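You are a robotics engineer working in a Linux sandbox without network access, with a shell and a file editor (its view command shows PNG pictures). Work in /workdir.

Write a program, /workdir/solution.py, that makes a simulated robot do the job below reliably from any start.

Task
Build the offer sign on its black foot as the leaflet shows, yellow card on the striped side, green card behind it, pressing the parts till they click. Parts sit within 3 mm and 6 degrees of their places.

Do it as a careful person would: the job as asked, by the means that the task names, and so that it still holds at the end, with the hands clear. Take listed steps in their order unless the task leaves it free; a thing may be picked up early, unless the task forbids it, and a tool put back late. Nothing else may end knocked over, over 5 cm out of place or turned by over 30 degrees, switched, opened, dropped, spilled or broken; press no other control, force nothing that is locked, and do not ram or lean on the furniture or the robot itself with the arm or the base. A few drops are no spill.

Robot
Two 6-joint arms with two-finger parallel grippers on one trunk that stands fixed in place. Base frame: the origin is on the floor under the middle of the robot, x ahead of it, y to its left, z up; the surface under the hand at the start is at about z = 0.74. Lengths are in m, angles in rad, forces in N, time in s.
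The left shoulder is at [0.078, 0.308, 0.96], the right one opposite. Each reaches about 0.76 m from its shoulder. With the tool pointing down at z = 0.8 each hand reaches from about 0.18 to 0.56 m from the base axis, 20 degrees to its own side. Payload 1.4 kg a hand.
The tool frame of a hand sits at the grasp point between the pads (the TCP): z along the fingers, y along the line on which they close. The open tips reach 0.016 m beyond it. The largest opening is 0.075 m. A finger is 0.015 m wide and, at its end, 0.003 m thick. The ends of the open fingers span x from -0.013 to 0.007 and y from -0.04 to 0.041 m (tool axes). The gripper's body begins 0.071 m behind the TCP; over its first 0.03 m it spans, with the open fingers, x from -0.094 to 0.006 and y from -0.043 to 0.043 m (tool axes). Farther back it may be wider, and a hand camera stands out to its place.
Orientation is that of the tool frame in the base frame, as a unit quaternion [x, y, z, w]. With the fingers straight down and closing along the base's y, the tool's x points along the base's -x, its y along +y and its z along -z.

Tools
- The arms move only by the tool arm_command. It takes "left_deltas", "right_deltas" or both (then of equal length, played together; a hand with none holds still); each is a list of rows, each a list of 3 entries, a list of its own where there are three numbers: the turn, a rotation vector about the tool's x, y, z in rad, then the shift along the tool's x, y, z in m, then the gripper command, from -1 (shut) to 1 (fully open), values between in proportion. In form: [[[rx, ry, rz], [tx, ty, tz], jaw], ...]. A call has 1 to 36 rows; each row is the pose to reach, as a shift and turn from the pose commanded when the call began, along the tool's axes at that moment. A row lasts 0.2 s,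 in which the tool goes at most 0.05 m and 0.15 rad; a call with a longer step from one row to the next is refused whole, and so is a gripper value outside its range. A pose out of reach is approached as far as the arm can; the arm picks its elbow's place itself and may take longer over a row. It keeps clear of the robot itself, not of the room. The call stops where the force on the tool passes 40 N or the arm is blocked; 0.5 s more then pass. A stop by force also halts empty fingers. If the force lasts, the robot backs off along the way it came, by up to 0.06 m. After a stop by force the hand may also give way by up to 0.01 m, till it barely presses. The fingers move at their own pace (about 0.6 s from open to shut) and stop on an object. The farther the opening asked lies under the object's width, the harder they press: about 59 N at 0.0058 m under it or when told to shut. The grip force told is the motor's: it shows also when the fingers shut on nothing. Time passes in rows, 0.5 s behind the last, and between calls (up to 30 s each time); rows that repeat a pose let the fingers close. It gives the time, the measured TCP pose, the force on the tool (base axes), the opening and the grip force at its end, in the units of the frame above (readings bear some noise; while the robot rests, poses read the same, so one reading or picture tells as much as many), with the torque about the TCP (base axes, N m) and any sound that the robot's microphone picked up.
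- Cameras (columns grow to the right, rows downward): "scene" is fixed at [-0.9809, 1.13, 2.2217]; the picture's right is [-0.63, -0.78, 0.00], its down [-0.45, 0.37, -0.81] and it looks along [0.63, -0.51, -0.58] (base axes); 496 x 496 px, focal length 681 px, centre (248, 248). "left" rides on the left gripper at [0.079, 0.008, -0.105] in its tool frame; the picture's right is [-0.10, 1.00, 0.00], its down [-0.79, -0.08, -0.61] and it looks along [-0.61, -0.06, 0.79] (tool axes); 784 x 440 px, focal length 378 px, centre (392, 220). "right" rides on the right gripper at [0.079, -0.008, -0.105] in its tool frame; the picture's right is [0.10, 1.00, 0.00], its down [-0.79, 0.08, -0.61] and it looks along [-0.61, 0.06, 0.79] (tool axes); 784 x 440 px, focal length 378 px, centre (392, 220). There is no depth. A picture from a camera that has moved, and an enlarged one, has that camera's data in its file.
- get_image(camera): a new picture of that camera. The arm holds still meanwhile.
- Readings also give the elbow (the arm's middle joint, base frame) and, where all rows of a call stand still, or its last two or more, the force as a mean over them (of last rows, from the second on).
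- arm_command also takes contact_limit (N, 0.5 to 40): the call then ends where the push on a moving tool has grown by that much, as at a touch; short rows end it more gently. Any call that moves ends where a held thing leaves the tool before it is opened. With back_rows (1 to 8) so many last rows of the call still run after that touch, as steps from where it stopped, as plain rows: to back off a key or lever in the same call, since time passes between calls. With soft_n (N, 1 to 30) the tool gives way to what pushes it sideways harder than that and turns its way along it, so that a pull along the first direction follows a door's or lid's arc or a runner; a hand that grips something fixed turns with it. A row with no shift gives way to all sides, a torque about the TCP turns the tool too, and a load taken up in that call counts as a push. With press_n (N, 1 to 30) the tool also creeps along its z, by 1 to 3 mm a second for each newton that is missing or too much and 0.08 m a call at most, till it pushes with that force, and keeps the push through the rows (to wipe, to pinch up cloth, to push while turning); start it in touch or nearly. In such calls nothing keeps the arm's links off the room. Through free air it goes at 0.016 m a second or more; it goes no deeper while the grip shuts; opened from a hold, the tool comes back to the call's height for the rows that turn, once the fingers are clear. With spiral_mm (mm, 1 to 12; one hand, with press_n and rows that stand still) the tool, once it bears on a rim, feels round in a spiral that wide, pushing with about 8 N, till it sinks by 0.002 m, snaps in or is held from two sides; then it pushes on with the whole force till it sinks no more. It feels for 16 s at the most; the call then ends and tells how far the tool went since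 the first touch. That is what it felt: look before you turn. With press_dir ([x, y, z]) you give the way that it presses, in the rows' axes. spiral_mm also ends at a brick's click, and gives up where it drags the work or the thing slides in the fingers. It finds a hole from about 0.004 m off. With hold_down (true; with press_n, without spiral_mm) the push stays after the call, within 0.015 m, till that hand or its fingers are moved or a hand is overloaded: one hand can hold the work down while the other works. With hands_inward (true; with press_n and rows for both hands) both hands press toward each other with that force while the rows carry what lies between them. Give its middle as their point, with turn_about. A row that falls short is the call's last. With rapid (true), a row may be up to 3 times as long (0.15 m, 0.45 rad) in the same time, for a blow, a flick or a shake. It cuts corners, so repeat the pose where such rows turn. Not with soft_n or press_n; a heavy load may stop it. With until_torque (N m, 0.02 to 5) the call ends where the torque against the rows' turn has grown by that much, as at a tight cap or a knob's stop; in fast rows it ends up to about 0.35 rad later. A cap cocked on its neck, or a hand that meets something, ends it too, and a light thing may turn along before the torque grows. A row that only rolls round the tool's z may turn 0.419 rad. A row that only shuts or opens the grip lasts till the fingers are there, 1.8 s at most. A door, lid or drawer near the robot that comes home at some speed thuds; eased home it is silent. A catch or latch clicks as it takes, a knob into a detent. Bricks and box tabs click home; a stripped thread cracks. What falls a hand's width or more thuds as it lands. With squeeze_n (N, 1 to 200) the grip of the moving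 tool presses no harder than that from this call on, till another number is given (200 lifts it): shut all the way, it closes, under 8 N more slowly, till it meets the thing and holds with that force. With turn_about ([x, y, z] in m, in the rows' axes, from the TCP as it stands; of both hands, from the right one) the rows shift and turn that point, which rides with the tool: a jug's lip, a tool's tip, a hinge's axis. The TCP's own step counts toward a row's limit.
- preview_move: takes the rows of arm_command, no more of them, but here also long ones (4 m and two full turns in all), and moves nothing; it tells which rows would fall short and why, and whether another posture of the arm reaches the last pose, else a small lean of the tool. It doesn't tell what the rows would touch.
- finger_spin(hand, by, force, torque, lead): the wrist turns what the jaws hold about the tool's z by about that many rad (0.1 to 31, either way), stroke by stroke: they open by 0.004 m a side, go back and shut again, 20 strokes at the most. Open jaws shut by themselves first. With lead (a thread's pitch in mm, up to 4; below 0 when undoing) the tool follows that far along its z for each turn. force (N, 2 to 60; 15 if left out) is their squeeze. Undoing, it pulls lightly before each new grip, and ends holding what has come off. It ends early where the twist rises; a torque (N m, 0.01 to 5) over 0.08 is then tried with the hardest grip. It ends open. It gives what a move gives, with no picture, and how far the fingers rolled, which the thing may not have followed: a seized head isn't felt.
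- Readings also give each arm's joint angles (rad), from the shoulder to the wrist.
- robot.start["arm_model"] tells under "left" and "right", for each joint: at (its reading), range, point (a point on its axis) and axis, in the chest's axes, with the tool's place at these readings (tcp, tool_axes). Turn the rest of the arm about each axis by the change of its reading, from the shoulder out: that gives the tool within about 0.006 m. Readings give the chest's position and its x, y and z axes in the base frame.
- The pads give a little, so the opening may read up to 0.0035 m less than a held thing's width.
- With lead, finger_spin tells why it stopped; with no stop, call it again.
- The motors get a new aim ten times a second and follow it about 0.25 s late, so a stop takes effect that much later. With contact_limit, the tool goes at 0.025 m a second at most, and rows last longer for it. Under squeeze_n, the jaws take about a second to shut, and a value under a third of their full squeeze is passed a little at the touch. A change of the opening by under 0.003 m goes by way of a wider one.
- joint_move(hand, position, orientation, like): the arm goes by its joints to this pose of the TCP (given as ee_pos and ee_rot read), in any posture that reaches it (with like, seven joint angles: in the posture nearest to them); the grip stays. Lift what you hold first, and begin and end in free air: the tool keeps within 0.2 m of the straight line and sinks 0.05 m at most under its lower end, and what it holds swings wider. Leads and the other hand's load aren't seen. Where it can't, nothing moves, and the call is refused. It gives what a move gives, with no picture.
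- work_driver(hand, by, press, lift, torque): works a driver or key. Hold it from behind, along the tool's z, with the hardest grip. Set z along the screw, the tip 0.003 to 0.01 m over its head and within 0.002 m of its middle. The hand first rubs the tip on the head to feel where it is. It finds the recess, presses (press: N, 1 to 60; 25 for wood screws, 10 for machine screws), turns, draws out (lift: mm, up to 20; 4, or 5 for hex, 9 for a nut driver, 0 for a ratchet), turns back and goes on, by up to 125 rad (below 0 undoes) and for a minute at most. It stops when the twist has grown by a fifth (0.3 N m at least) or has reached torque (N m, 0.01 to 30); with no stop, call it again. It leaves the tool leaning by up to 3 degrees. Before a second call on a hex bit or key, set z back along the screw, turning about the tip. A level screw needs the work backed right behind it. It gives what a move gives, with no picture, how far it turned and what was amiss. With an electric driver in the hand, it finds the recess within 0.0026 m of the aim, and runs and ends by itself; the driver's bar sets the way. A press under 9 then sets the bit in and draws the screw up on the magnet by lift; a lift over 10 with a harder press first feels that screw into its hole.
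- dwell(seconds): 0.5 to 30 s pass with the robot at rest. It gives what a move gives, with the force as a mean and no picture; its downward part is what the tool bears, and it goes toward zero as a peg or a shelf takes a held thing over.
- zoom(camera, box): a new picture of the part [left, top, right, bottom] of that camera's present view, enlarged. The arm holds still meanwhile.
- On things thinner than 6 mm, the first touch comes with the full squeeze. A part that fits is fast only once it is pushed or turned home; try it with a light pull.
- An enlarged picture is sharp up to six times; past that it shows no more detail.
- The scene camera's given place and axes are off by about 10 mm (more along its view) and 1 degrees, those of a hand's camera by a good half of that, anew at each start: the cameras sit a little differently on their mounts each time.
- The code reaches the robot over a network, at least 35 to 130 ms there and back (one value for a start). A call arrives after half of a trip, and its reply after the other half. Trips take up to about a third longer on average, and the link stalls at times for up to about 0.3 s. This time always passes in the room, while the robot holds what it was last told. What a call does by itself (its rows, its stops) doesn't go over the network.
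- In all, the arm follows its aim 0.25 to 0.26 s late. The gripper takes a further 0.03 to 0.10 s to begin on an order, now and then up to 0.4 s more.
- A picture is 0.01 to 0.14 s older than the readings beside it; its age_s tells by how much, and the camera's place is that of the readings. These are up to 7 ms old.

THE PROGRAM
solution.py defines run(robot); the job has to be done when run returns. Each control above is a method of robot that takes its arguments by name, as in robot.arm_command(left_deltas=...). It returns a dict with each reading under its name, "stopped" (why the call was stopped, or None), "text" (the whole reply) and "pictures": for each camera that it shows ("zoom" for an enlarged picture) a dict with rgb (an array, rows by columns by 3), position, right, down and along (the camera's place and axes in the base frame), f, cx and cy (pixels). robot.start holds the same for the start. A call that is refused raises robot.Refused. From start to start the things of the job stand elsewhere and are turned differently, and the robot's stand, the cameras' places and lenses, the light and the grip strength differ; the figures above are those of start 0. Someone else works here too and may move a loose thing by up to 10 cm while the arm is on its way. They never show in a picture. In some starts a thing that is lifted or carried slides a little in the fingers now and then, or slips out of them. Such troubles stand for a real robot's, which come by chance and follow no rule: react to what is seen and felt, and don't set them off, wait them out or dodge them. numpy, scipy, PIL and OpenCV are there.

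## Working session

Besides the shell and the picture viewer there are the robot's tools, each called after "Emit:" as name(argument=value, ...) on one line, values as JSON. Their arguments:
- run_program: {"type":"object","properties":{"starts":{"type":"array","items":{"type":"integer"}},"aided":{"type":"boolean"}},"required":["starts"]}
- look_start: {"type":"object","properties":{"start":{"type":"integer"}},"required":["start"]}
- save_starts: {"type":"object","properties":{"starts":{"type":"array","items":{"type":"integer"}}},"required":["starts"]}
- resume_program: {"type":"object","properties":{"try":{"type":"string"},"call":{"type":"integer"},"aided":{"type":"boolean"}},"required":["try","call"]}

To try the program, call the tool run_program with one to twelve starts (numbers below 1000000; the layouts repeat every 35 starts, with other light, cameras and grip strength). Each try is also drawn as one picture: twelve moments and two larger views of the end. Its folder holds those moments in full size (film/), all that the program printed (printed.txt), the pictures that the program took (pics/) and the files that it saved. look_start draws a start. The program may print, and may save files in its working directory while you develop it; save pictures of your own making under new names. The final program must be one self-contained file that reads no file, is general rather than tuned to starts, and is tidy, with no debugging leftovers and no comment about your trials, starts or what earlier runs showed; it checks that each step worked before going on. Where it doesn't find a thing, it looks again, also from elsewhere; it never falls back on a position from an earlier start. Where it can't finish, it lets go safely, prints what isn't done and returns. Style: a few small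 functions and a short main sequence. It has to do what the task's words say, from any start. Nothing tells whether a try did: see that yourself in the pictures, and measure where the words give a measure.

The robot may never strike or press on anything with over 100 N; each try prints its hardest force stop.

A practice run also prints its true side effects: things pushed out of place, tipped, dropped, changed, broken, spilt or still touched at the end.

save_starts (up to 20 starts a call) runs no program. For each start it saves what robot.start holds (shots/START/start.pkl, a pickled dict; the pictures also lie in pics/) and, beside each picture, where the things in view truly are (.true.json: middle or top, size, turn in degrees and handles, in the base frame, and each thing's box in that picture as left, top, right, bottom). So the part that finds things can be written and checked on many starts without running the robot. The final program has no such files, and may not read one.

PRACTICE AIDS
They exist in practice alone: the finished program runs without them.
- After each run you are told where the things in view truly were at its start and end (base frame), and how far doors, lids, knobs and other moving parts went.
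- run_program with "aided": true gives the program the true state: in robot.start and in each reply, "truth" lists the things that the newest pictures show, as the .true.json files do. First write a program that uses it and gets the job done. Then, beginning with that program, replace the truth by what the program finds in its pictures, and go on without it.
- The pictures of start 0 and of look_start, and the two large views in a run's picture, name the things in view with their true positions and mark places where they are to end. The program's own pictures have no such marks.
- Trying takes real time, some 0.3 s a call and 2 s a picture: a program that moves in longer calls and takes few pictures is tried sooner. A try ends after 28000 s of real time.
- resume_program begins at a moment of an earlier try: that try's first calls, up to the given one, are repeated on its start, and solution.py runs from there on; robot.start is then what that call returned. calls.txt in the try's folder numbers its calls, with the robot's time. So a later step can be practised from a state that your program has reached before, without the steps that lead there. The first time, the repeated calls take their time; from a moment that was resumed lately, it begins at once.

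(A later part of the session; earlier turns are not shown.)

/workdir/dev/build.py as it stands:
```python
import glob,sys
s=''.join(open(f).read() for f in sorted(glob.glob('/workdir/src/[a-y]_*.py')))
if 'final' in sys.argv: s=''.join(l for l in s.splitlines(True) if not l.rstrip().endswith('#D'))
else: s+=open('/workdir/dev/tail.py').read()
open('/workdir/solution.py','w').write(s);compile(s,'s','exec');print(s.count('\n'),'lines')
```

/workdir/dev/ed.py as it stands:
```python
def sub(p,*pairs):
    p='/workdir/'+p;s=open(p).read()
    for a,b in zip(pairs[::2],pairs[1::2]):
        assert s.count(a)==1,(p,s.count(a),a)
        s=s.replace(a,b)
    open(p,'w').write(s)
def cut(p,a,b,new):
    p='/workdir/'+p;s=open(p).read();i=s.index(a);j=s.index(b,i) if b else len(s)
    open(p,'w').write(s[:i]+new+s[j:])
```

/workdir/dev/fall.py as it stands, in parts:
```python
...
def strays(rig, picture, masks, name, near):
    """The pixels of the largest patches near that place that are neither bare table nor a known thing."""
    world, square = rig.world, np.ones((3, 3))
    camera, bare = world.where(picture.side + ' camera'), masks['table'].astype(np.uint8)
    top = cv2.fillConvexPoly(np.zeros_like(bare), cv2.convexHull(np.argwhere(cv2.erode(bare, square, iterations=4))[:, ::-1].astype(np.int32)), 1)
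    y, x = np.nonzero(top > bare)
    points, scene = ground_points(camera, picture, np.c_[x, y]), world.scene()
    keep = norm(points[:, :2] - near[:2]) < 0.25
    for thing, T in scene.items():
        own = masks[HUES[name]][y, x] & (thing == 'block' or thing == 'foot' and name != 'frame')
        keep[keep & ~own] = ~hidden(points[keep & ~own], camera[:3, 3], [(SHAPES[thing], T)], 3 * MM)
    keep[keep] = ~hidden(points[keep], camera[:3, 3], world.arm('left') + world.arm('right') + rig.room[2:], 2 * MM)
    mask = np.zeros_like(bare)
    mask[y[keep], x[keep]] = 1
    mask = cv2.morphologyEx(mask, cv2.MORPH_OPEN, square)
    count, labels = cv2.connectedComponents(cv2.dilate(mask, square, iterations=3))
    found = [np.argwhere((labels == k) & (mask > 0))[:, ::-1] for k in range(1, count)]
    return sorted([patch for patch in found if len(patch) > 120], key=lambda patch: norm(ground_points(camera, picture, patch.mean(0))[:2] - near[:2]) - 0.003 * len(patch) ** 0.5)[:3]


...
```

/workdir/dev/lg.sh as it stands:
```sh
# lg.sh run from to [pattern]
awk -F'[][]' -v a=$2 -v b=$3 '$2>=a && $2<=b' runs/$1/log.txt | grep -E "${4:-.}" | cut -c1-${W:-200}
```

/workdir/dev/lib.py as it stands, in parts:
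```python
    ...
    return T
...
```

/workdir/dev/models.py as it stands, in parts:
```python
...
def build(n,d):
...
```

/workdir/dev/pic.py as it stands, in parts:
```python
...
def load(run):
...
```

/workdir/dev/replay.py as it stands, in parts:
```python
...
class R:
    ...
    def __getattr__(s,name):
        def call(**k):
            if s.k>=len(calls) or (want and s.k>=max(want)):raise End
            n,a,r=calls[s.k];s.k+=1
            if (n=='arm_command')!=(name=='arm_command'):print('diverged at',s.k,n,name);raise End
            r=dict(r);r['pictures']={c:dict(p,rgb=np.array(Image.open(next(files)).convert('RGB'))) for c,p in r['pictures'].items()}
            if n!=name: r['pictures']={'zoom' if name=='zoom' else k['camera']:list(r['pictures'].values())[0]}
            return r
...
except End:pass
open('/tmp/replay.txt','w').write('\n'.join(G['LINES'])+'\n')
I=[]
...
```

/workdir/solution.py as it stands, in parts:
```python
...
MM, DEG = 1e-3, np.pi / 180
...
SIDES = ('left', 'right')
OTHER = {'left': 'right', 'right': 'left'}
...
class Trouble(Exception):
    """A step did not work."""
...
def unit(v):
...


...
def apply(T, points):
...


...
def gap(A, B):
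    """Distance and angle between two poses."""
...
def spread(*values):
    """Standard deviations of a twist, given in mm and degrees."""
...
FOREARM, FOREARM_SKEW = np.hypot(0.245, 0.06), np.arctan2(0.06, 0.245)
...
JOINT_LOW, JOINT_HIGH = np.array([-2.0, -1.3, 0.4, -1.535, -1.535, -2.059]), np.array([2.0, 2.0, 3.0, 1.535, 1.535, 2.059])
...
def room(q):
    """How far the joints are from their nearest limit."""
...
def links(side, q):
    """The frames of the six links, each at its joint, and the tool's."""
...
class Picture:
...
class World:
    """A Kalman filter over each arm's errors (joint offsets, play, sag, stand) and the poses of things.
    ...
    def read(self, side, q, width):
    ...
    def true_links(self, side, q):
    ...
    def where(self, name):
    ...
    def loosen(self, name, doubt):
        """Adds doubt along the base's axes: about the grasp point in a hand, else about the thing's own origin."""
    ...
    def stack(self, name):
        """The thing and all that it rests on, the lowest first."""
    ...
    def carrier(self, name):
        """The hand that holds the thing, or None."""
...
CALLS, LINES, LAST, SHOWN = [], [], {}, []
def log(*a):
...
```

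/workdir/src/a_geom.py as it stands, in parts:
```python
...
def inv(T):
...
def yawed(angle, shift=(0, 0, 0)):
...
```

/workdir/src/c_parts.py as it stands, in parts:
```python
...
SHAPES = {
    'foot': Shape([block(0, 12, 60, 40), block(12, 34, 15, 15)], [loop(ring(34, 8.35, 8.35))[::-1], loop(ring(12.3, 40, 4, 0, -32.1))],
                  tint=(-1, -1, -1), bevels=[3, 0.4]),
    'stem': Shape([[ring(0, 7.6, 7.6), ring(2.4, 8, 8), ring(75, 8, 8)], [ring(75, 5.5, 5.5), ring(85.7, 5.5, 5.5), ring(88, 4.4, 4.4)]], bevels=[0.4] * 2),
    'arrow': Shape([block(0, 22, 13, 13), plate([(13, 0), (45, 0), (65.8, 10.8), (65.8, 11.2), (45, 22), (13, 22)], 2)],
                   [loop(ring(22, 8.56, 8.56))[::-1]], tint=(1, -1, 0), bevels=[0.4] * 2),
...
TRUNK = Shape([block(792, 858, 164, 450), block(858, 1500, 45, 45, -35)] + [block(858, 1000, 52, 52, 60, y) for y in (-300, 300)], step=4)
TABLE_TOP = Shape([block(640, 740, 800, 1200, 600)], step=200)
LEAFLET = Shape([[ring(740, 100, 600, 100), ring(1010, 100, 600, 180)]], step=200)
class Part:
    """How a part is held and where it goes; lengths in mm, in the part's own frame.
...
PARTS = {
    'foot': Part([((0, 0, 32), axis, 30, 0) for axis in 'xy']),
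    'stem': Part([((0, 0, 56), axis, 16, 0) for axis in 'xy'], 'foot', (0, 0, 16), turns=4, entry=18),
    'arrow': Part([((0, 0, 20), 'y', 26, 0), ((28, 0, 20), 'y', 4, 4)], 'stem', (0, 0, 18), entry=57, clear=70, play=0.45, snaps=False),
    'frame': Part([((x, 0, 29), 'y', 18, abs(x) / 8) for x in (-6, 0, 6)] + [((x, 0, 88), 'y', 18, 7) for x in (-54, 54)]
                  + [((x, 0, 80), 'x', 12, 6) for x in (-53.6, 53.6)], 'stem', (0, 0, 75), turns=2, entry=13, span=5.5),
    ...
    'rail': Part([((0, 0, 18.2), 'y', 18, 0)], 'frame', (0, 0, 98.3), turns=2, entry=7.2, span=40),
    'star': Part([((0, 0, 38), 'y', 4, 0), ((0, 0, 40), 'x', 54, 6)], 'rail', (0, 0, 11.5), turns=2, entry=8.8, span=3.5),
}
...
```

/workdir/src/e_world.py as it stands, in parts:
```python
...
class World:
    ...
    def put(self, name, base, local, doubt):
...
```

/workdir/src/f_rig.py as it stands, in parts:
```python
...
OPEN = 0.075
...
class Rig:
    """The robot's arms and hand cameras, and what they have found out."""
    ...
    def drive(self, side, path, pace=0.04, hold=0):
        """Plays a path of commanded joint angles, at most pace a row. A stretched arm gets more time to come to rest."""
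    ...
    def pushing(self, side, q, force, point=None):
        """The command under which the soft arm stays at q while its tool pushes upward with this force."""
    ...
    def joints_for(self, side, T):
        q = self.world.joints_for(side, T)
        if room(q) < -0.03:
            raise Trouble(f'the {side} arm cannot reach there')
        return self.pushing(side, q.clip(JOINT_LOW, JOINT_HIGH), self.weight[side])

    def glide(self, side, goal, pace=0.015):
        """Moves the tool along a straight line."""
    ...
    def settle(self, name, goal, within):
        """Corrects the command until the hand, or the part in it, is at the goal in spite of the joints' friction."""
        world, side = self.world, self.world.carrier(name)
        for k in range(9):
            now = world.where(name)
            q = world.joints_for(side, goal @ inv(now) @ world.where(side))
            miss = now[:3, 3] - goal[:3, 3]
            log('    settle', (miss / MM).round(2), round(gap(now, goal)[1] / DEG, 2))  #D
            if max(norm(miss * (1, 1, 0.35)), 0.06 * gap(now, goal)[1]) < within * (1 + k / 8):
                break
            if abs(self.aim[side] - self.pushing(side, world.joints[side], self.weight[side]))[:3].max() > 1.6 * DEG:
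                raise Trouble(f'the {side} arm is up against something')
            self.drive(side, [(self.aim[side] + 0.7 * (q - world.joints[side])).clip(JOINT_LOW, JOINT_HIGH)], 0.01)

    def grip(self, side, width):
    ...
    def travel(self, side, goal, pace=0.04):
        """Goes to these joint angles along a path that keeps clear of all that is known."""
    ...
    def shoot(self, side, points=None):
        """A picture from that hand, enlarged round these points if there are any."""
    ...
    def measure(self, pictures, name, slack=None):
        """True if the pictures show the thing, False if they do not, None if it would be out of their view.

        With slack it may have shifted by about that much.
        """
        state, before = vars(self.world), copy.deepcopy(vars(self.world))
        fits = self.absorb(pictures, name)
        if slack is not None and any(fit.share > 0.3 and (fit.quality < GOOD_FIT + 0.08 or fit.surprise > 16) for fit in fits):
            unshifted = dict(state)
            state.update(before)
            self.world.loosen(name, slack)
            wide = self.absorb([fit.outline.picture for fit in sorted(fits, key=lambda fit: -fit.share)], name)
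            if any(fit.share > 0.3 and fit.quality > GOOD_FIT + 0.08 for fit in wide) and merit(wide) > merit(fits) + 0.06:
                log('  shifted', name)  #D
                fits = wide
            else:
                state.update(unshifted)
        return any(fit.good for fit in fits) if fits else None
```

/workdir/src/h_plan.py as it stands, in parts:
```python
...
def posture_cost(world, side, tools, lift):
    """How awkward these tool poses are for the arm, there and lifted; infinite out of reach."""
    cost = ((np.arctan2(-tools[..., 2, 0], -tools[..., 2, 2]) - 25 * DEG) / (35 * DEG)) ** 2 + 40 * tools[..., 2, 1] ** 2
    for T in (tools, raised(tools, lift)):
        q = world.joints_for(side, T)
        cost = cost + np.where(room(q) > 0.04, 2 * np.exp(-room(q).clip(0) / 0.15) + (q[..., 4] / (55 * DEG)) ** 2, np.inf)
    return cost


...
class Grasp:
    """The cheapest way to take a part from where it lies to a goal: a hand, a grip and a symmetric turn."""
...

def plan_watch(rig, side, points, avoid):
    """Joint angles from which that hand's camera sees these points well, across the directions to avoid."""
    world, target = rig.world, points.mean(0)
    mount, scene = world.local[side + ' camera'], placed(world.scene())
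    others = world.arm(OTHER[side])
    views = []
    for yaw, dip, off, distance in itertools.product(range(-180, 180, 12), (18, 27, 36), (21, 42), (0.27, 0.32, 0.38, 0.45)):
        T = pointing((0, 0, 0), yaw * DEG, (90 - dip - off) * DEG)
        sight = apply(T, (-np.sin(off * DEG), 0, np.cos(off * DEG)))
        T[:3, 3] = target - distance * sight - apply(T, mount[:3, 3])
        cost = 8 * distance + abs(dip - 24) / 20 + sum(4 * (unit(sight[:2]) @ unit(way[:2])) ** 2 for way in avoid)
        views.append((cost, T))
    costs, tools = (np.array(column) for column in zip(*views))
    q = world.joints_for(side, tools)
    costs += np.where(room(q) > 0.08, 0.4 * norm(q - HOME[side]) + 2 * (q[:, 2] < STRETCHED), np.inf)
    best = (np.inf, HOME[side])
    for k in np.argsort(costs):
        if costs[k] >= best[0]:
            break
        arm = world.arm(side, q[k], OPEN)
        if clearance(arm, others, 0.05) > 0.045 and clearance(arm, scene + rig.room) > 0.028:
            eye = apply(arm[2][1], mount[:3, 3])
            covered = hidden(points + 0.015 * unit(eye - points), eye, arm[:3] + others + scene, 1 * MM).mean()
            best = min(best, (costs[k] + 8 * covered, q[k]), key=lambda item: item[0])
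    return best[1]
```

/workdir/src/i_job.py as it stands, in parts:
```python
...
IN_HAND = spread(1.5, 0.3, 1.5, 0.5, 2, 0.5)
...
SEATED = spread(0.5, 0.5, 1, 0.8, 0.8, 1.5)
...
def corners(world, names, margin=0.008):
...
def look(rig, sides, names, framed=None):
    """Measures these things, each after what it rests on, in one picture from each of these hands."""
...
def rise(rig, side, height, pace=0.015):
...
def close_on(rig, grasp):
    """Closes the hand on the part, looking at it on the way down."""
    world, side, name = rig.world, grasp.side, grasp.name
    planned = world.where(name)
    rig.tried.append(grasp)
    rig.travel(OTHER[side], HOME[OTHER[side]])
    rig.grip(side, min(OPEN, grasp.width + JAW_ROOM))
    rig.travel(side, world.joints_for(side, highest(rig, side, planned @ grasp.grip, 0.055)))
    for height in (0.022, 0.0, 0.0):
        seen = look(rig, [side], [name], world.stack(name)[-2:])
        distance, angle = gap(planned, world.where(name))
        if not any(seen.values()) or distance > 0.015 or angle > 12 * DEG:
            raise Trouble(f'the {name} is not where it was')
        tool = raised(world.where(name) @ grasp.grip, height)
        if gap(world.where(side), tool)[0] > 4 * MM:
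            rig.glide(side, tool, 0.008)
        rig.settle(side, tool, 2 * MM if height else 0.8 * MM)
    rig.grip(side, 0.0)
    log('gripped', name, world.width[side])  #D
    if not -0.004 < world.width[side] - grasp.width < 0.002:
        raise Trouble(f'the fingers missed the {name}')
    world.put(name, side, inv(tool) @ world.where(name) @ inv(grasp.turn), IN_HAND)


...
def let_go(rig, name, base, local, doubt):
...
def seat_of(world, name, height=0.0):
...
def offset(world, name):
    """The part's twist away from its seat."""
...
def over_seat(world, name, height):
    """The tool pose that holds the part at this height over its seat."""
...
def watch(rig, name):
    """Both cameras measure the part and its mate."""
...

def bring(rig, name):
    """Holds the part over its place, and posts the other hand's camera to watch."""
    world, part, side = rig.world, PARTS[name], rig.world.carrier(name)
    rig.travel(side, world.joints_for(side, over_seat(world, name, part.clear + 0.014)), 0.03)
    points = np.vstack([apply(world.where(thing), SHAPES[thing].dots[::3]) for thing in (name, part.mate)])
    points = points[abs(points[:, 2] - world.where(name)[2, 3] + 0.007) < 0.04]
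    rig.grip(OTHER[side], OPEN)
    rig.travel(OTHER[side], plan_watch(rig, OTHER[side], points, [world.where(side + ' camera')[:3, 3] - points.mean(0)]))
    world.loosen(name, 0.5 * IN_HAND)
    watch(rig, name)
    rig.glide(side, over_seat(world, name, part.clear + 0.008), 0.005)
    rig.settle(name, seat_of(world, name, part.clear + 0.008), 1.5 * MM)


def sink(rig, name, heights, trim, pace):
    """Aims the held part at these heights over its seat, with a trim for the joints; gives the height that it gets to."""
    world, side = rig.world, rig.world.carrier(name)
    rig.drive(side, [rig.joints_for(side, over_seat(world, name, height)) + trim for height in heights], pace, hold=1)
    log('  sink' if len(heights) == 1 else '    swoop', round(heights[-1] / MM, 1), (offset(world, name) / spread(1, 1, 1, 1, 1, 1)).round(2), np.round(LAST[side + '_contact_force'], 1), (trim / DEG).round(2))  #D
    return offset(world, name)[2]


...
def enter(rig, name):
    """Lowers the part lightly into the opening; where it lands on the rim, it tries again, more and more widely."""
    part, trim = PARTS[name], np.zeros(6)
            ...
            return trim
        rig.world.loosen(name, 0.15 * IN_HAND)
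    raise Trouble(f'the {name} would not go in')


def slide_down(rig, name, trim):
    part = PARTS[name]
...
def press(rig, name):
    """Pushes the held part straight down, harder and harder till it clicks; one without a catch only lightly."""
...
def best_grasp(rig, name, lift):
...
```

```bash
cd /workdir && cp -r src dev/old/src_c5 && cat > /tmp/e.py <<'E'
from ed import *
sub('src/h_plan.py',"""        cost = cost + np.where(room(q) > 0.04, 2 * np.exp(-room(q).clip(0) / 0.15) + (q[..., 4] / (55 * DEG)) ** 2, np.inf)
""","""        strain = 2 * np.exp(-room(q).clip(0) / 0.15) + (q[..., 4] / (55 * DEG)) ** 2 + 8 * np.exp(-((q[..., 2] - FOREARM_SKEW) / 0.3) ** 2)
        cost = cost + np.where(room(q) > 0.04, strain, np.inf)
""")
sub('src/f_rig.py',"""        q = self.world.joints_for(side, T)
        if room(q) < -0.03:
            raise Trouble(f'the {side} arm cannot reach there')
        return self.pushing(side, q.clip(JOINT_LOW, JOINT_HIGH), self.weight[side])
""","""        q = self.world.joints_for(side, T).clip(JOINT_LOW, JOINT_HIGH)
        if gap(self.world.true_links(side, q)[-1], T)[0] > 0.008:
            raise Trouble(f'the {side} arm cannot reach there')
        return self.pushing(side, q, self.weight[side])
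""","""            if abs(self.aim[side] - self.pushing(side, world.joints[side], self.weight[side]))[:3].max() > 1.6 * DEG:
""","""            if gap(links(side, self.aim[side])[3], links(side, self.pushing(side, world.joints[side], self.weight[side]))[3])[0] > 0.012:
""","fit.surprise > 16","fit.surprise > 22")
sub('src/c_parts.py',"Part([((0, 0, 38), 'y', 4, 0), ((0, 0, 40), 'x', 54, 6)]","Part([((0, 0, 20), 'y', 16, 0), ((0, 0, 38), 'y', 4, 4), ((0, 0, 40), 'x', 54, 8)]")
cut('src/i_job.py','def bring(','def sink(','''def post_watcher(rig, name, across):
    """Posts the free hand's camera where it sees the part and its mate, across that hand's present line of sight."""
    world, side = rig.world, OTHER[rig.world.carrier(name)]
    points = np.vstack([apply(world.where(thing), SHAPES[thing].dots[::3]) for thing in (name, PARTS[name].mate)])
    points = points[abs(points[:, 2] - world.where(name)[2, 3] + 0.007) < 0.04]
    rig.grip(side, OPEN)
    rig.travel(side, plan_watch(rig, side, points, world.where(across + ' camera')[:3, 3] - points.mean(0)))
    world.loosen(name, 0.5 * IN_HAND)
    watch(rig, name)


def bring(rig, name):
    """Holds the part over its place."""
    world, part, side = rig.world, PARTS[name], rig.world.carrier(name)
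    rig.travel(side, world.joints_for(side, over_seat(world, name, part.clear + 0.014)), 0.03)
    post_watcher(rig, name, side)
    rig.glide(side, over_seat(world, name, part.clear + 0.008), 0.005)
    rig.settle(name, seat_of(world, name, part.clear + 0.008), 1.5 * MM)


''')
sub('src/i_job.py',"""        rig.world.loosen(name, 0.15 * IN_HAND)
""","""        rig.world.loosen(name, 0.15 * IN_HAND)
        if k % 3 == 1:
            sink(rig, name, [part.entry + 0.01], trim, 0.003)
            post_watcher(rig, name, OTHER[rig.world.carrier(name)])
""","""        seen = look(rig, [side], [name], world.stack(name)[-2:])
        distance""","""        seen = look(rig, [side], [name], world.stack(name)[-2:])
        if not any(seen.values()):
            seen = look(rig, [OTHER[side]], [name], world.stack(name)[-2:])
        distance""","where it lands on the rim, it tries again, more and more widely.","where it lands on the rim, it looks from elsewhere and tries again, more and more widely.")
sub('src/h_plan.py','def plan_watch(rig, side, points, avoid):','def plan_watch(rig, side, points, across):',"across the directions to avoid.","across that direction.",
"sum(4 * (unit(sight[:2]) @ unit(way[:2])) ** 2 for way in avoid)","4 * (unit(sight[:2]) @ unit(across[:2])) ** 2")
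E
PYTHONPATH=dev:$PYTHONPATH python3 /tmp/e.py
cat > dev/state.py <<'E'
"""state.py run call exp: builds solution.py that resumes with the rig's state at that call and runs dev/<exp>.py's go(rig)"""
import sys,os,base64,pickle,zlib,subprocess
run,call,exp=sys.argv[1:4]
sys.argv=['x',run,call];exec(open('/workdir/dev/replay.py').read().split("open('/tmp/replay.txt'")[0].replace("if s.k>=len(calls) or (want and s.k>=max(want)):raise End","if s.k>=max(want):raise End"))
r=G['RIG'];import numpy as np
w=r.world
# the last, unsent command may already have stirred the filter; the aim is the one sent
st=dict(world=vars(w),aim=r.aim,jaw=r.jaw,weight=r.weight,catches=r.catches,leaflet=r.room[2][1],tried=[vars(g) for g in r.tried])
subprocess.run(['python3','/workdir/dev/build.py'])
open('/workdir/solution.py','a').write(f'''
import base64,zlib
ST=pickle.loads(zlib.decompress(base64.b64decode({base64.b64encode(zlib.compress(pickle.dumps(st)))!r})))
def real_run(robot):
    rig=Rig.__new__(Rig);rig.robot=robot;rig.world=World();vars(rig.world).update(ST['world'])
    rig.aim,rig.jaw,rig.weight,rig.catches=ST['aim'],ST['jaw'],ST['weight'],ST['catches']
    rig.room=[(TABLE_TOP,np.eye(4)),(TRUNK,np.eye(4)),(LEAFLET,ST['leaflet'])];rig.views=[];rig.tried=[]
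    for t in ST['tried']:
        g=Grasp.__new__(Grasp);vars(g).update(t);rig.tried.append(g)
    rig.lens={{s:Picture(s,robot.get_image(camera=s)['pictures'][s]) for s in SIDES}}
    go(rig)
'''+open(f'/workdir/dev/{exp}.py').read())
E
cat > dev/exp5.py <<'E'
def go(rig):
    world = rig.world; name = 'star'
    log('rail off', (offset(world,'rail')/spread(1,1,1,1,1,1)).round(2))
    close_on(rig, best_grasp(rig, name, 0.03)); side = world.carrier(name)
    q = world.joints[side]
    for f in (1, 2, 3, 4, 6):
        rig.drive(side, [rig.pushing(side, q, f, world.where(name)[:3, 3])], 0.003, hold=2)
        print('pull', f, (offset(world,name)/spread(1,1,1,1,1,1)).round(2), LAST[side + '_mean force'], rig.catches)
        if offset(world,name)[2] > 0.003: break
    rig.robot.get_image(camera=OTHER[side])
    for f in (0, 3, 5, 9, 14):
        rig.drive(side, [rig.pushing(side, q, -f, world.where(name)[:3, 3])], 0.003, hold=2)
        print('push', f, (offset(world,name)/spread(1,1,1,1,1,1)).round(2), LAST[side + '_mean force'], rig.catches)
        if rig.catches >= 4: break
    rig.drive(side, [world.joints[side]], 0.006)
    let_go(rig, name, 'rail', PARTS[name].seat, SEATED); print(rig.catches)
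E
python3 dev/state.py runs/037_start18 339 exp5; sed -n 337,342p runs/037_start18/calls.txt | cut -c1-150
```

```text
1529 lines
337 557.6 s arm_command
338 557.7 s zoom
339 557.9 s zoom
340 561.6 s arm_command
341 564.5 s arm_command
342 564.7 s get_image
```

Emit:
resume_program(try="037_start18", call=339)

```text
start 18: the program ran to its end; ended at 610 s after 25 calls; force stops 0; side effects: none; picture: runs/038_start18/film.png
truly, at the start (base frame, m): sign foot middle [0.581, -0.145, 0.757], turned -98.0 degrees; pointer arrow middle [0.404, -0.011, 0.751], turned -129.0 degrees; green offer card middle [0.487, 0.063, 0.782], turned -89.0 degrees; yellow offer card middle [0.532, 0.064, 0.782], turned -89.0 degrees; sign stem middle [0.465, -0.186, 0.784], turned -79.0 degrees; card frame middle [0.596, 0.065, 0.817], turned -89.0 degrees; top rail middle [0.425, -0.13, 0.75], turned -174.0 degrees; sale star middle [0.405, -0.278, 0.771], turned -45.0 degrees; number two block middle [0.61, -0.444, 0.756], turned -85.0 degrees
truly, at the end (base frame, m): sign foot middle [0.366, 0.089, 0.757], turned -165.0 degrees; pointer arrow middle [0.341, 0.083, 0.785], turned -165.0 degrees; green offer card middle [0.367, 0.086, 0.892], turned 15.0 degrees; sign stem middle [0.366, 0.089, 0.8], turned -76.0 degrees; card frame middle [0.366, 0.089, 0.884], turned -165.0 degrees; top rail middle [0.366, 0.089, 0.94], turned -165.0 degrees; sale star middle [0.366, 0.089, 0.973], turned 14.0 degrees; parts block middle [0.546, 0.064, 0.758], turned -89.0 degrees
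pull 1 [-0.07  0.08 -0.64 -0.3  -0.05 -0.05] [-0.46, 0.03, -0.57] 3
pull 2 [-0.31  0.48  1.87 -0.17  0.05 -0.2 ] [-1.63, 1.27, -1.42] 3
pull 3 [-0.57  0.61  2.22 -0.05  0.19 -0.24] [0.25, -0.27, -0.86] 3
pull 4 [-0.71  0.81  4.33  0.2   0.4  -0.35] [-1.92, 1.07, -1.17] 3
push 0 [ 0.26  0.05  0.15 -0.16 -0.03 -0.19] [0.0, -0.17, 0.67] 3
push 3 [ 0.64 -0.42 -1.26 -0.4  -0.22 -0.12] [-0.39, 0.79, 1.57] 3
push 5 [ 0.88 -0.2  -1.51 -0.4  -0.35 -0.12] [0.75, -0.95, 5.42] 3
push 9 [ 1.53 -0.06 -2.43 -0.53 -0.67 -0.19] [0.57, -0.3, 7.97] 3
push 14 [ 1.93 -0.72 -2.88 -0.54 -0.65 -0.16] [0.93, -0.61, 13.74] 3
3
```

```bash
cd /workdir && ls runs/038_start18/pics | tr '\n' ' '; grep -E "rail off|STEP|gripped" runs/038_start18/log.txt; python3 - <<'E'
from PIL import Image
import glob
f=sorted(glob.glob('/workdir/runs/038_start18/pics/*.png'),key=lambda f:int(f.split('/')[-1].split('_')[0]))
print(f[-1]);a=Image.open(f[-1]).rotate(180);b=Image.open(f[-2]).rotate(180)
im=Image.new('RGB',(1568,440));im.paste(a,(0,0));im.paste(b,(784,0));im.save('/workdir/dev/v.png')
E
```

```text
381_zoom.json 381_zoom.png 382_left.json 382_left.png 383_right.json 383_right.png 388_zoom.json 388_zoom.png 390_zoom.json 390_zoom.png 392_left.json 392_left.png 399_right.json 399_right.png [2] rail off [-0.62 -0.45  0.3   0.43  0.07 -0.11]
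[2] STEP star 2.3 left [0.   0.   0.02] 25
[11] gripped star 0.015
/workdir/runs/038_start18/pics/399_right.png
```

View /workdir/dev/v.png

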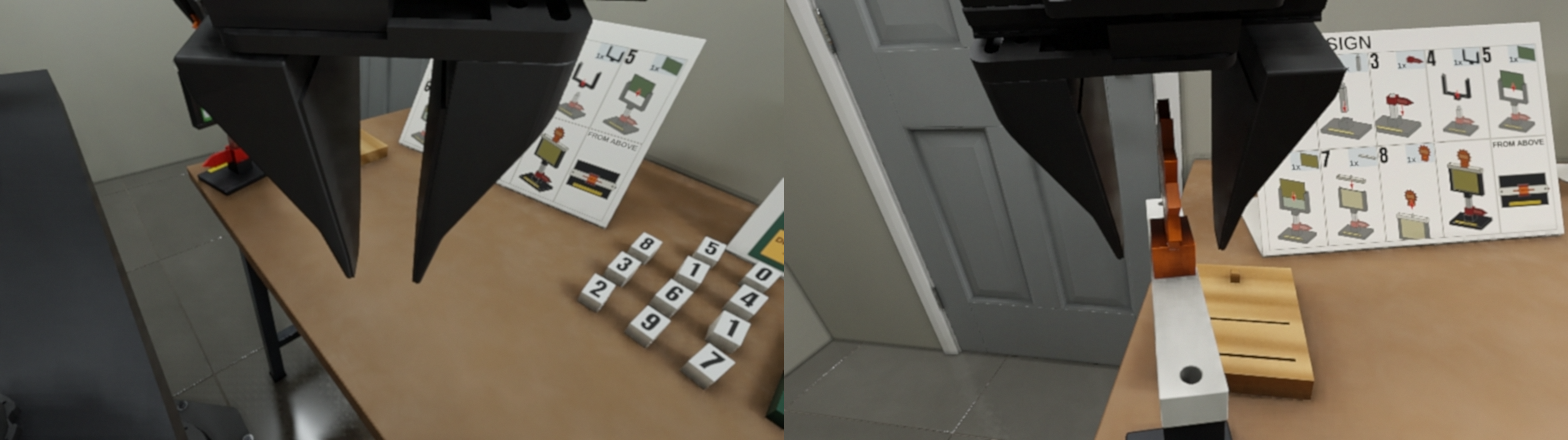

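```bash
cd /workdir && cat > dev/exp5.py <<'E'
def go(rig):
    world = rig.world; name = 'star'
    close_on(rig, best_grasp(rig, name, 0.03)); side = world.carrier(name)
    post_watcher(rig, name, side)
    q = world.joints[side]; pts = corners(world, ['frame', 'star', 'stem'])
    rig.shoot(OTHER[side], pts)
    for f in (3, 5, 6, 7, 8):
        rig.drive(side, [rig.pushing(side, q, f, world.where(name)[:3, 3])], 0.003, hold=2)
        print('pull', f, (offset(world,name)/spread(1,1,1,1,1,1)).round(2), LAST[side + '_mean force'], rig.catches)
        if offset(world,name)[2] > 0.006: break
    rig.shoot(OTHER[side], pts)
    for f in (0, 3, 5, 9, 14):
        rig.drive(side, [rig.pushing(side, q, -f, world.where(name)[:3, 3])], 0.003, hold=2)
        print('push', f, (offset(world,name)/spread(1,1,1,1,1,1)).round(2), LAST[side + '_mean force'], rig.catches)
        if rig.catches >= 4: break
    rig.drive(side, [world.joints[side]], 0.006)
    rig.shoot(OTHER[side], pts)
    let_go(rig, name, 'rail', PARTS[name].seat, SEATED); print(rig.catches)
    rig.shoot(OTHER[side], pts)
E
python3 dev/state.py runs/037_start18 339 exp5
cat > dev/last.py <<'E'
"""last.py run n [cols]: the last n pictures of a run"""
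from PIL import Image
import glob,sys
f=sorted(glob.glob(f'/workdir/runs/{sys.argv[1]}/pics/*.png'),key=lambda f:int(f.split('/')[-1].split('_')[0]))[-int(sys.argv[2]):]
im=Image.new('RGB',(1568,440*((len(f)+1)//2)))
for k,x in enumerate(f):im.paste(Image.open(x).rotate(180),(784*(k%2),440*(k//2)))
im.save('/workdir/dev/v.png')
E
```

```text
1529 lines
```

Emit:
resume_program(try="037_start18", call=339)

```text
start 18: the program ran to its end; ended at 615 s after 30 calls; force stops 0; side effects: sg star is still touched; picture: runs/039_start18/film.png
truly, at the start (base frame, m): sign foot middle [0.581, -0.145, 0.757], turned -98.0 degrees; pointer arrow middle [0.404, -0.011, 0.751], turned -129.0 degrees; green offer card middle [0.487, 0.063, 0.782], turned -89.0 degrees; yellow offer card middle [0.532, 0.064, 0.782], turned -89.0 degrees; sign stem middle [0.465, -0.186, 0.784], turned -79.0 degrees; card frame middle [0.596, 0.065, 0.817], turned -89.0 degrees; top rail middle [0.425, -0.13, 0.75], turned -174.0 degrees; sale star middle [0.405, -0.278, 0.771], turned -45.0 degrees; number two block middle [0.61, -0.444, 0.756], turned -85.0 degrees
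truly, at the end (base frame, m): sign foot middle [0.366, 0.089, 0.757], turned -165.0 degrees; pointer arrow middle [0.341, 0.083, 0.785], turned -165.0 degrees; green offer card middle [0.367, 0.086, 0.892], turned 15.0 degrees; yellow offer card middle [0.366, 0.093, 0.892], turned -165.0 degrees; sign stem middle [0.366, 0.089, 0.8], turned -76.0 degrees; card frame middle [0.366, 0.089, 0.884], turned -165.0 degrees; top rail middle [0.372, 0.085, 0.947], turned -165.0 degrees; sale star middle [0.373, 0.08, 0.979], turned 15.0 degrees; parts block middle [0.546, 0.064, 0.758], turned -89.0 degrees
pull 3 [-0.66  0.77  3.64  0.69  0.37 -0.05] [-0.63, 0.0, -0.78] 3
pull 5 [-6.19  5.71 10.59  2.    1.92 -0.17] [-0.29, 0.5, -0.83] 3
push 0 [-3.99  4.67  8.63  1.74  1.26  0.04] [0.46, 0.33, 3.21] 3
push 3 [-3.12  4.82  7.71  1.8   1.02 -0.04] [1.8, -0.46, 6.73] 3
push 5 [-2.32  4.92  7.19  1.88  0.66 -0.2 ] [0.9, -0.11, 7.49] 3
push 9 [-1.91  4.3   6.57  1.87  0.45 -0.19] [0.81, 0.27, 10.91] 3
push 14 [-1.37  3.11  5.45  1.59  0.35 -0.25] [0.82, -0.06, 16.34] 3
3
```

```bash
cd /workdir && cat > dev/exp5.py <<'E'
def go(rig):
    world = rig.world; name = 'star'
    close_on(rig, best_grasp(rig, name, 0.03)); side = world.carrier(name)
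    world.put('rail', side, world.local['star'] @ inv(PARTS['star'].seat), IN_HAND); world.put('star', 'rail', PARTS['star'].seat, SEATED)
    if abs(offset(world, 'rail')[5]) > 1: world.local['rail'] = world.local['rail'] @ yawed(np.pi)
    rise(rig, side, 0.025, 0.003); name = 'rail'
    bring(rig, name); slide_down(rig, name, enter(rig, name)); rig.catches -= 1
    press(rig, name); print(rig.catches)
    let_go(rig, name, 'frame', PARTS[name].seat, SEATED); print(rig.catches)
E
python3 dev/state.py runs/037_start18 339 exp5
```

```text
1529 lines
```

Emit:
resume_program(try="037_start18", call=339)

```text
start 18: the program ran to its end; ended at 631 s after 35 calls; force stops 0; side effects: none; picture: runs/040_start18/film.png
truly, at the start (base frame, m): sign foot middle [0.581, -0.145, 0.757], turned -98.0 degrees; pointer arrow middle [0.404, -0.011, 0.751], turned -129.0 degrees; green offer card middle [0.487, 0.063, 0.782], turned -89.0 degrees; yellow offer card middle [0.532, 0.064, 0.782], turned -89.0 degrees; sign stem middle [0.465, -0.186, 0.784], turned -79.0 degrees; card frame middle [0.596, 0.065, 0.817], turned -89.0 degrees; top rail middle [0.425, -0.13, 0.75], turned -174.0 degrees; sale star middle [0.405, -0.278, 0.771], turned -45.0 degrees; number two block middle [0.61, -0.444, 0.756], turned -85.0 degrees
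truly, at the end (base frame, m): sign foot middle [0.366, 0.089, 0.757], turned -165.0 degrees; pointer arrow middle [0.341, 0.083, 0.785], turned -165.0 degrees; green offer card middle [0.367, 0.086, 0.892], turned 15.0 degrees; yellow offer card middle [0.366, 0.093, 0.892], turned -165.0 degrees; sign stem middle [0.366, 0.089, 0.8], turned -76.0 degrees; card frame middle [0.366, 0.089, 0.884], turned -165.0 degrees; top rail middle [0.366, 0.089, 0.94], turned -165.0 degrees; sale star middle [0.366, 0.089, 0.973], turned 15.0 degrees; parts block middle [0.546, 0.064, 0.758], turned -89.0 degrees
2
2
```

```bash
cd /workdir && W=130 sh dev/lg.sh 040_start18 0 100 'sink|press|TEXT|SET|TROUBLE|shifted'
```

```text
[27]   sink 1.2 [-0.07  0.47  1.84  0.21  0.03  0.07] [ 0.7 -0.1  0.9] [-0.09 -0.23  0.12 -0.21 -0.    0.12]
[28]   press 5 [ 0.35 -0.39 -0.32 -0.15 -0.16  0.22] [-0.03, 0.07, 4.57] 2
[29]   press 9 [ 1.1  -0.48 -0.75 -0.06 -0.27  0.04] [0.32, -0.53, 8.8] 2
[30]   press 14 [ 2.   -1.02 -1.98 -0.01 -0.36 -0.08] [0.59, -1.6, 14.19] 2
[31]   press 20 [ 2.92 -2.09 -2.64 -0.49 -0.78  0.01] [-0.16, -0.05, 18.27] 2
```

```bash
cd /workdir && cat > dev/exp5.py <<'E'
def go(rig):
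    world = rig.world; name = 'rail'
    P = PARTS['rail']; N = Part([((x, 0, 19), 'y', 18, 0) for x in (-42, 42)]); P.grips, P.widths, P.costs = N.grips, N.widths, N.costs
    close_on(rig, best_grasp(rig, name, 0.03)); side = world.carrier(name)
    rig.catches = 2
    press(rig, name); print(rig.catches)
    q = world.joints[side]
    for f in (2, 3, 4):
        rig.drive(side, [rig.pushing(side, q, f, world.where(name)[:3, 3])], 0.003, hold=2)
        print('pull', f, (offset(world,name)/spread(1,1,1,1,1,1)).round(2), LAST[side + '_mean force'], rig.catches)
        if offset(world,name)[2] > 0.002: break
    press(rig, name); print(rig.catches)
    let_go(rig, name, 'frame', PARTS[name].seat, SEATED); print(rig.catches)
E
python3 dev/state.py runs/037_start18 339 exp5
```

```text
1529 lines
```

Emit:
resume_program(try="037_start18", call=339)

```text
start 18: the program ran to its end; ended at 626 s after 29 calls; force stops 0; side effects: none; picture: runs/041_start18/film.png
truly, at the start (base frame, m): sign foot middle [0.581, -0.145, 0.757], turned -98.0 degrees; pointer arrow middle [0.404, -0.011, 0.751], turned -129.0 degrees; green offer card middle [0.487, 0.063, 0.782], turned -89.0 degrees; yellow offer card middle [0.532, 0.064, 0.782], turned -89.0 degrees; sign stem middle [0.465, -0.186, 0.784], turned -79.0 degrees; card frame middle [0.596, 0.065, 0.817], turned -89.0 degrees; top rail middle [0.425, -0.13, 0.75], turned -174.0 degrees; sale star middle [0.405, -0.278, 0.771], turned -45.0 degrees; number two block middle [0.61, -0.444, 0.756], turned -85.0 degrees
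truly, at the end (base frame, m): sign foot middle [0.366, 0.089, 0.757], turned -165.0 degrees; pointer arrow middle [0.341, 0.083, 0.785], turned -165.0 degrees; green offer card middle [0.367, 0.085, 0.892], turned 15.0 degrees; yellow offer card middle [0.366, 0.093, 0.892], turned -165.0 degrees; sign stem middle [0.366, 0.089, 0.8], turned -76.0 degrees; card frame middle [0.366, 0.089, 0.884], turned -165.0 degrees; top rail middle [0.366, 0.089, 0.94], turned -166.0 degrees; sale star middle [0.366, 0.089, 0.973], turned 14.0 degrees; parts block middle [0.546, 0.064, 0.758], turned -89.0 degrees
2
pull 2 [ 0.07  0.46 -0.23  0.05 -0.14 -0.36] [-0.14, -0.16, -1.6] 2
pull 3 [-0.02  0.25 -0.01  0.08 -0.11 -0.12] [0.71, -0.13, -2.15] 2
pull 4 [-0.38 -0.02  0.16  0.09 -0.01 -0.24] [0.25, -0.24, -2.68] 2
2
2
```

```bash
cd /workdir && W=130 sh dev/lg.sh 041_start18 0 100 'sink|press|TEXT|SET|TROUBLE|shifted|STEP|grip'
```

```text
[2] STEP rail 1.7 left [0.042 0.    0.019] 25
[13] TEXT None ['heard: snap']
[13] gripped rail 0.0169
[14]   press 5 [ 0.61  0.01 -1.69  0.12 -0.3  -0.12] [0.47, 0.19, 3.83] 2
[15]   press 9 [ 1.11 -0.03 -2.5  -0.27 -0.59 -0.27] [-0.1, 0.26, 7.96] 2
[16]   press 14 [ 2.55 -1.28 -3.41 -0.5  -0.78 -0.23] [-0.01, 0.4, 13.23] 2
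[17]   press 20 [ 3.94 -1.07 -4.55 -0.42 -1.14 -0.43] [0.52, -0.21, 18.37] 2
[22]   press 5 [ 0.9  -0.04 -1.64  0.03 -0.46 -0.1 ] [0.26, 0.75, 4.58] 2
[23]   press 9 [ 1.98  0.01 -2.53  0.09 -0.72 -0.3 ] [1.4, -0.78, 8.93] 2
[24]   press 14 [ 3.17 -1.01 -3.6  -0.18 -1.03 -0.43] [1.64, -0.9, 12.8] 2
[25]   press 20 [ 3.55 -1.41 -4.71 -0.43 -1.25 -0.28] [0.28, 0.0, 18.67] 2
```

```bash
cd /workdir && python3 - <<'E'
import pickle,glob,re,os
import numpy as np
seen=set()
for d in sorted(glob.glob('/workdir/runs/0*')):
    try:s,c=pickle.load(open(d+'/calls.pkl','rb'));L=open(d+'/log.txt').read()
    except Exception: continue
    for k,(n,a,r) in enumerate(c):
        if r.get('stopped') and 'left the tool' in r['stopped']:
            g=[(int(x),y) for x,y in re.findall(r'\[(\d+)\] gripped (.*?) [\d.]+',L) if int(x)<=k+1]
            side='left' if 'left_deltas' in a else 'right'
            gp=c[g[-1][0]-1][2] if g else r
            print(d[-12:],k+1,g[-1:] ,len(g),r['stopped'][:22],len(a[side+'_deltas']),np.round(np.array(r[side+'_ee_pos'])-gp[side+'_ee_pos'],3),round(r['time_s']-gp['time_s'],1),r[side+'_gripper_width'],[l for l in r['text'].split('\n') if 'heard' in l])
E
for d in runs/027* runs/037*; do echo -n "$(basename $d):$(grep -c 'shifted' $d/log.txt) "; done
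```

```text
/027_start10 258 [(254, 'rail')] 7 stopped in row 14 (rig 30 [-0.043 -0.167  0.244] 6.1 0.0002 ['heard: thud']
/027_start11 61 [(57, 'stem')] 2 stopped in row 10 (rig 10 [0.023 0.126 0.052] 4.7 0.0001 []
/027_start16 32 [(28, 'foot')] 1 stopped in row 23 (lef 25 [-0.017  0.019  0.054] 8.0 0.0 []
/037_start27 32 [(28, 'foot')] 1 stopped in row 1 (righ 33 [0.026 0.015 0.07 ] 5.2 0.0001 []
027_start10:0 027_start11:0 027_start12:0 027_start13:4 027_start14:2 027_start15:0 027_start16:2 027_start5:0 027_start6:2 027_start7:0 027_start8:1 027_start9:4 037_start17:2 037_start18:5 037_start19:5 037_start20:1 037_start21:2 037_start22:2 037_start25:2 037_start27:3 037_start28:2 037_start29:1 
```

```bash
cd /workdir && sed -i "s/world.arm('left') + world.arm('right') + rig.room\[2:\]/world.arm(picture.side)[:3] + world.arm(OTHER[picture.side]) + rig.room[2:]/" dev/fall.py && time python3 dev/falltest.py
```

```text
0 0 stem 40 0.7s 1.3s q0.60 sh0.88 rank [21] tilt 99 90 [-6. 83. 30.]
0 1 frame 34 0.7s 2.6s q0.44 sh1.00 rank [22] tilt 125 90 [-4. 13.  5.]
0 0 star 40 0.8s 1.9s q0.60 sh1.00 rank [0] tilt 96 97 [ 7. 10. -0.]
0 1 green card 40 0.6s 2.5s q0.50 sh1.00 rank [2] tilt 79 78 [ 7.  7. -1.]
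8 0 arrow 40 0.6s 1.3s q0.66 sh1.00 rank [18] tilt 90 90 [-6.  6. -1.]
8 1 yellow card 40 0.5s 1.9s q0.45 sh0.96 rank [31] tilt 76 73 [-28.  14.  28.]
24 0 green card 35 0.7s 2.1s q0.45 sh1.00 rank [10] tilt 110 115 [ -6. -11.  15.]
24 1 arrow 40 0.7s 1.7s q0.76 sh0.96 rank [12] tilt 1 180 [ 5. -1. -1.]
24 1 frame 26 0.7s 3.7s q0.63 sh1.00 rank [4] tilt 102 102 [ 4. -1.  0.]
24 0 rail 40 0.6s 0.9s q0.76 sh1.00 rank [38] tilt 170 10 [ 3.  0. -9.]
24 1 green card 28 0.6s 2.1s q0.62 sh1.00 rank [4] tilt 113 115 [-2.  5.  8.]
0 1 yellow card 40 0.6s 1.4s q0.51 sh0.81 rank [22] tilt 37 66 [-44.  18.  20.]
real	0m33.656s
user	0m34.452s
sys	0m0.219s
```

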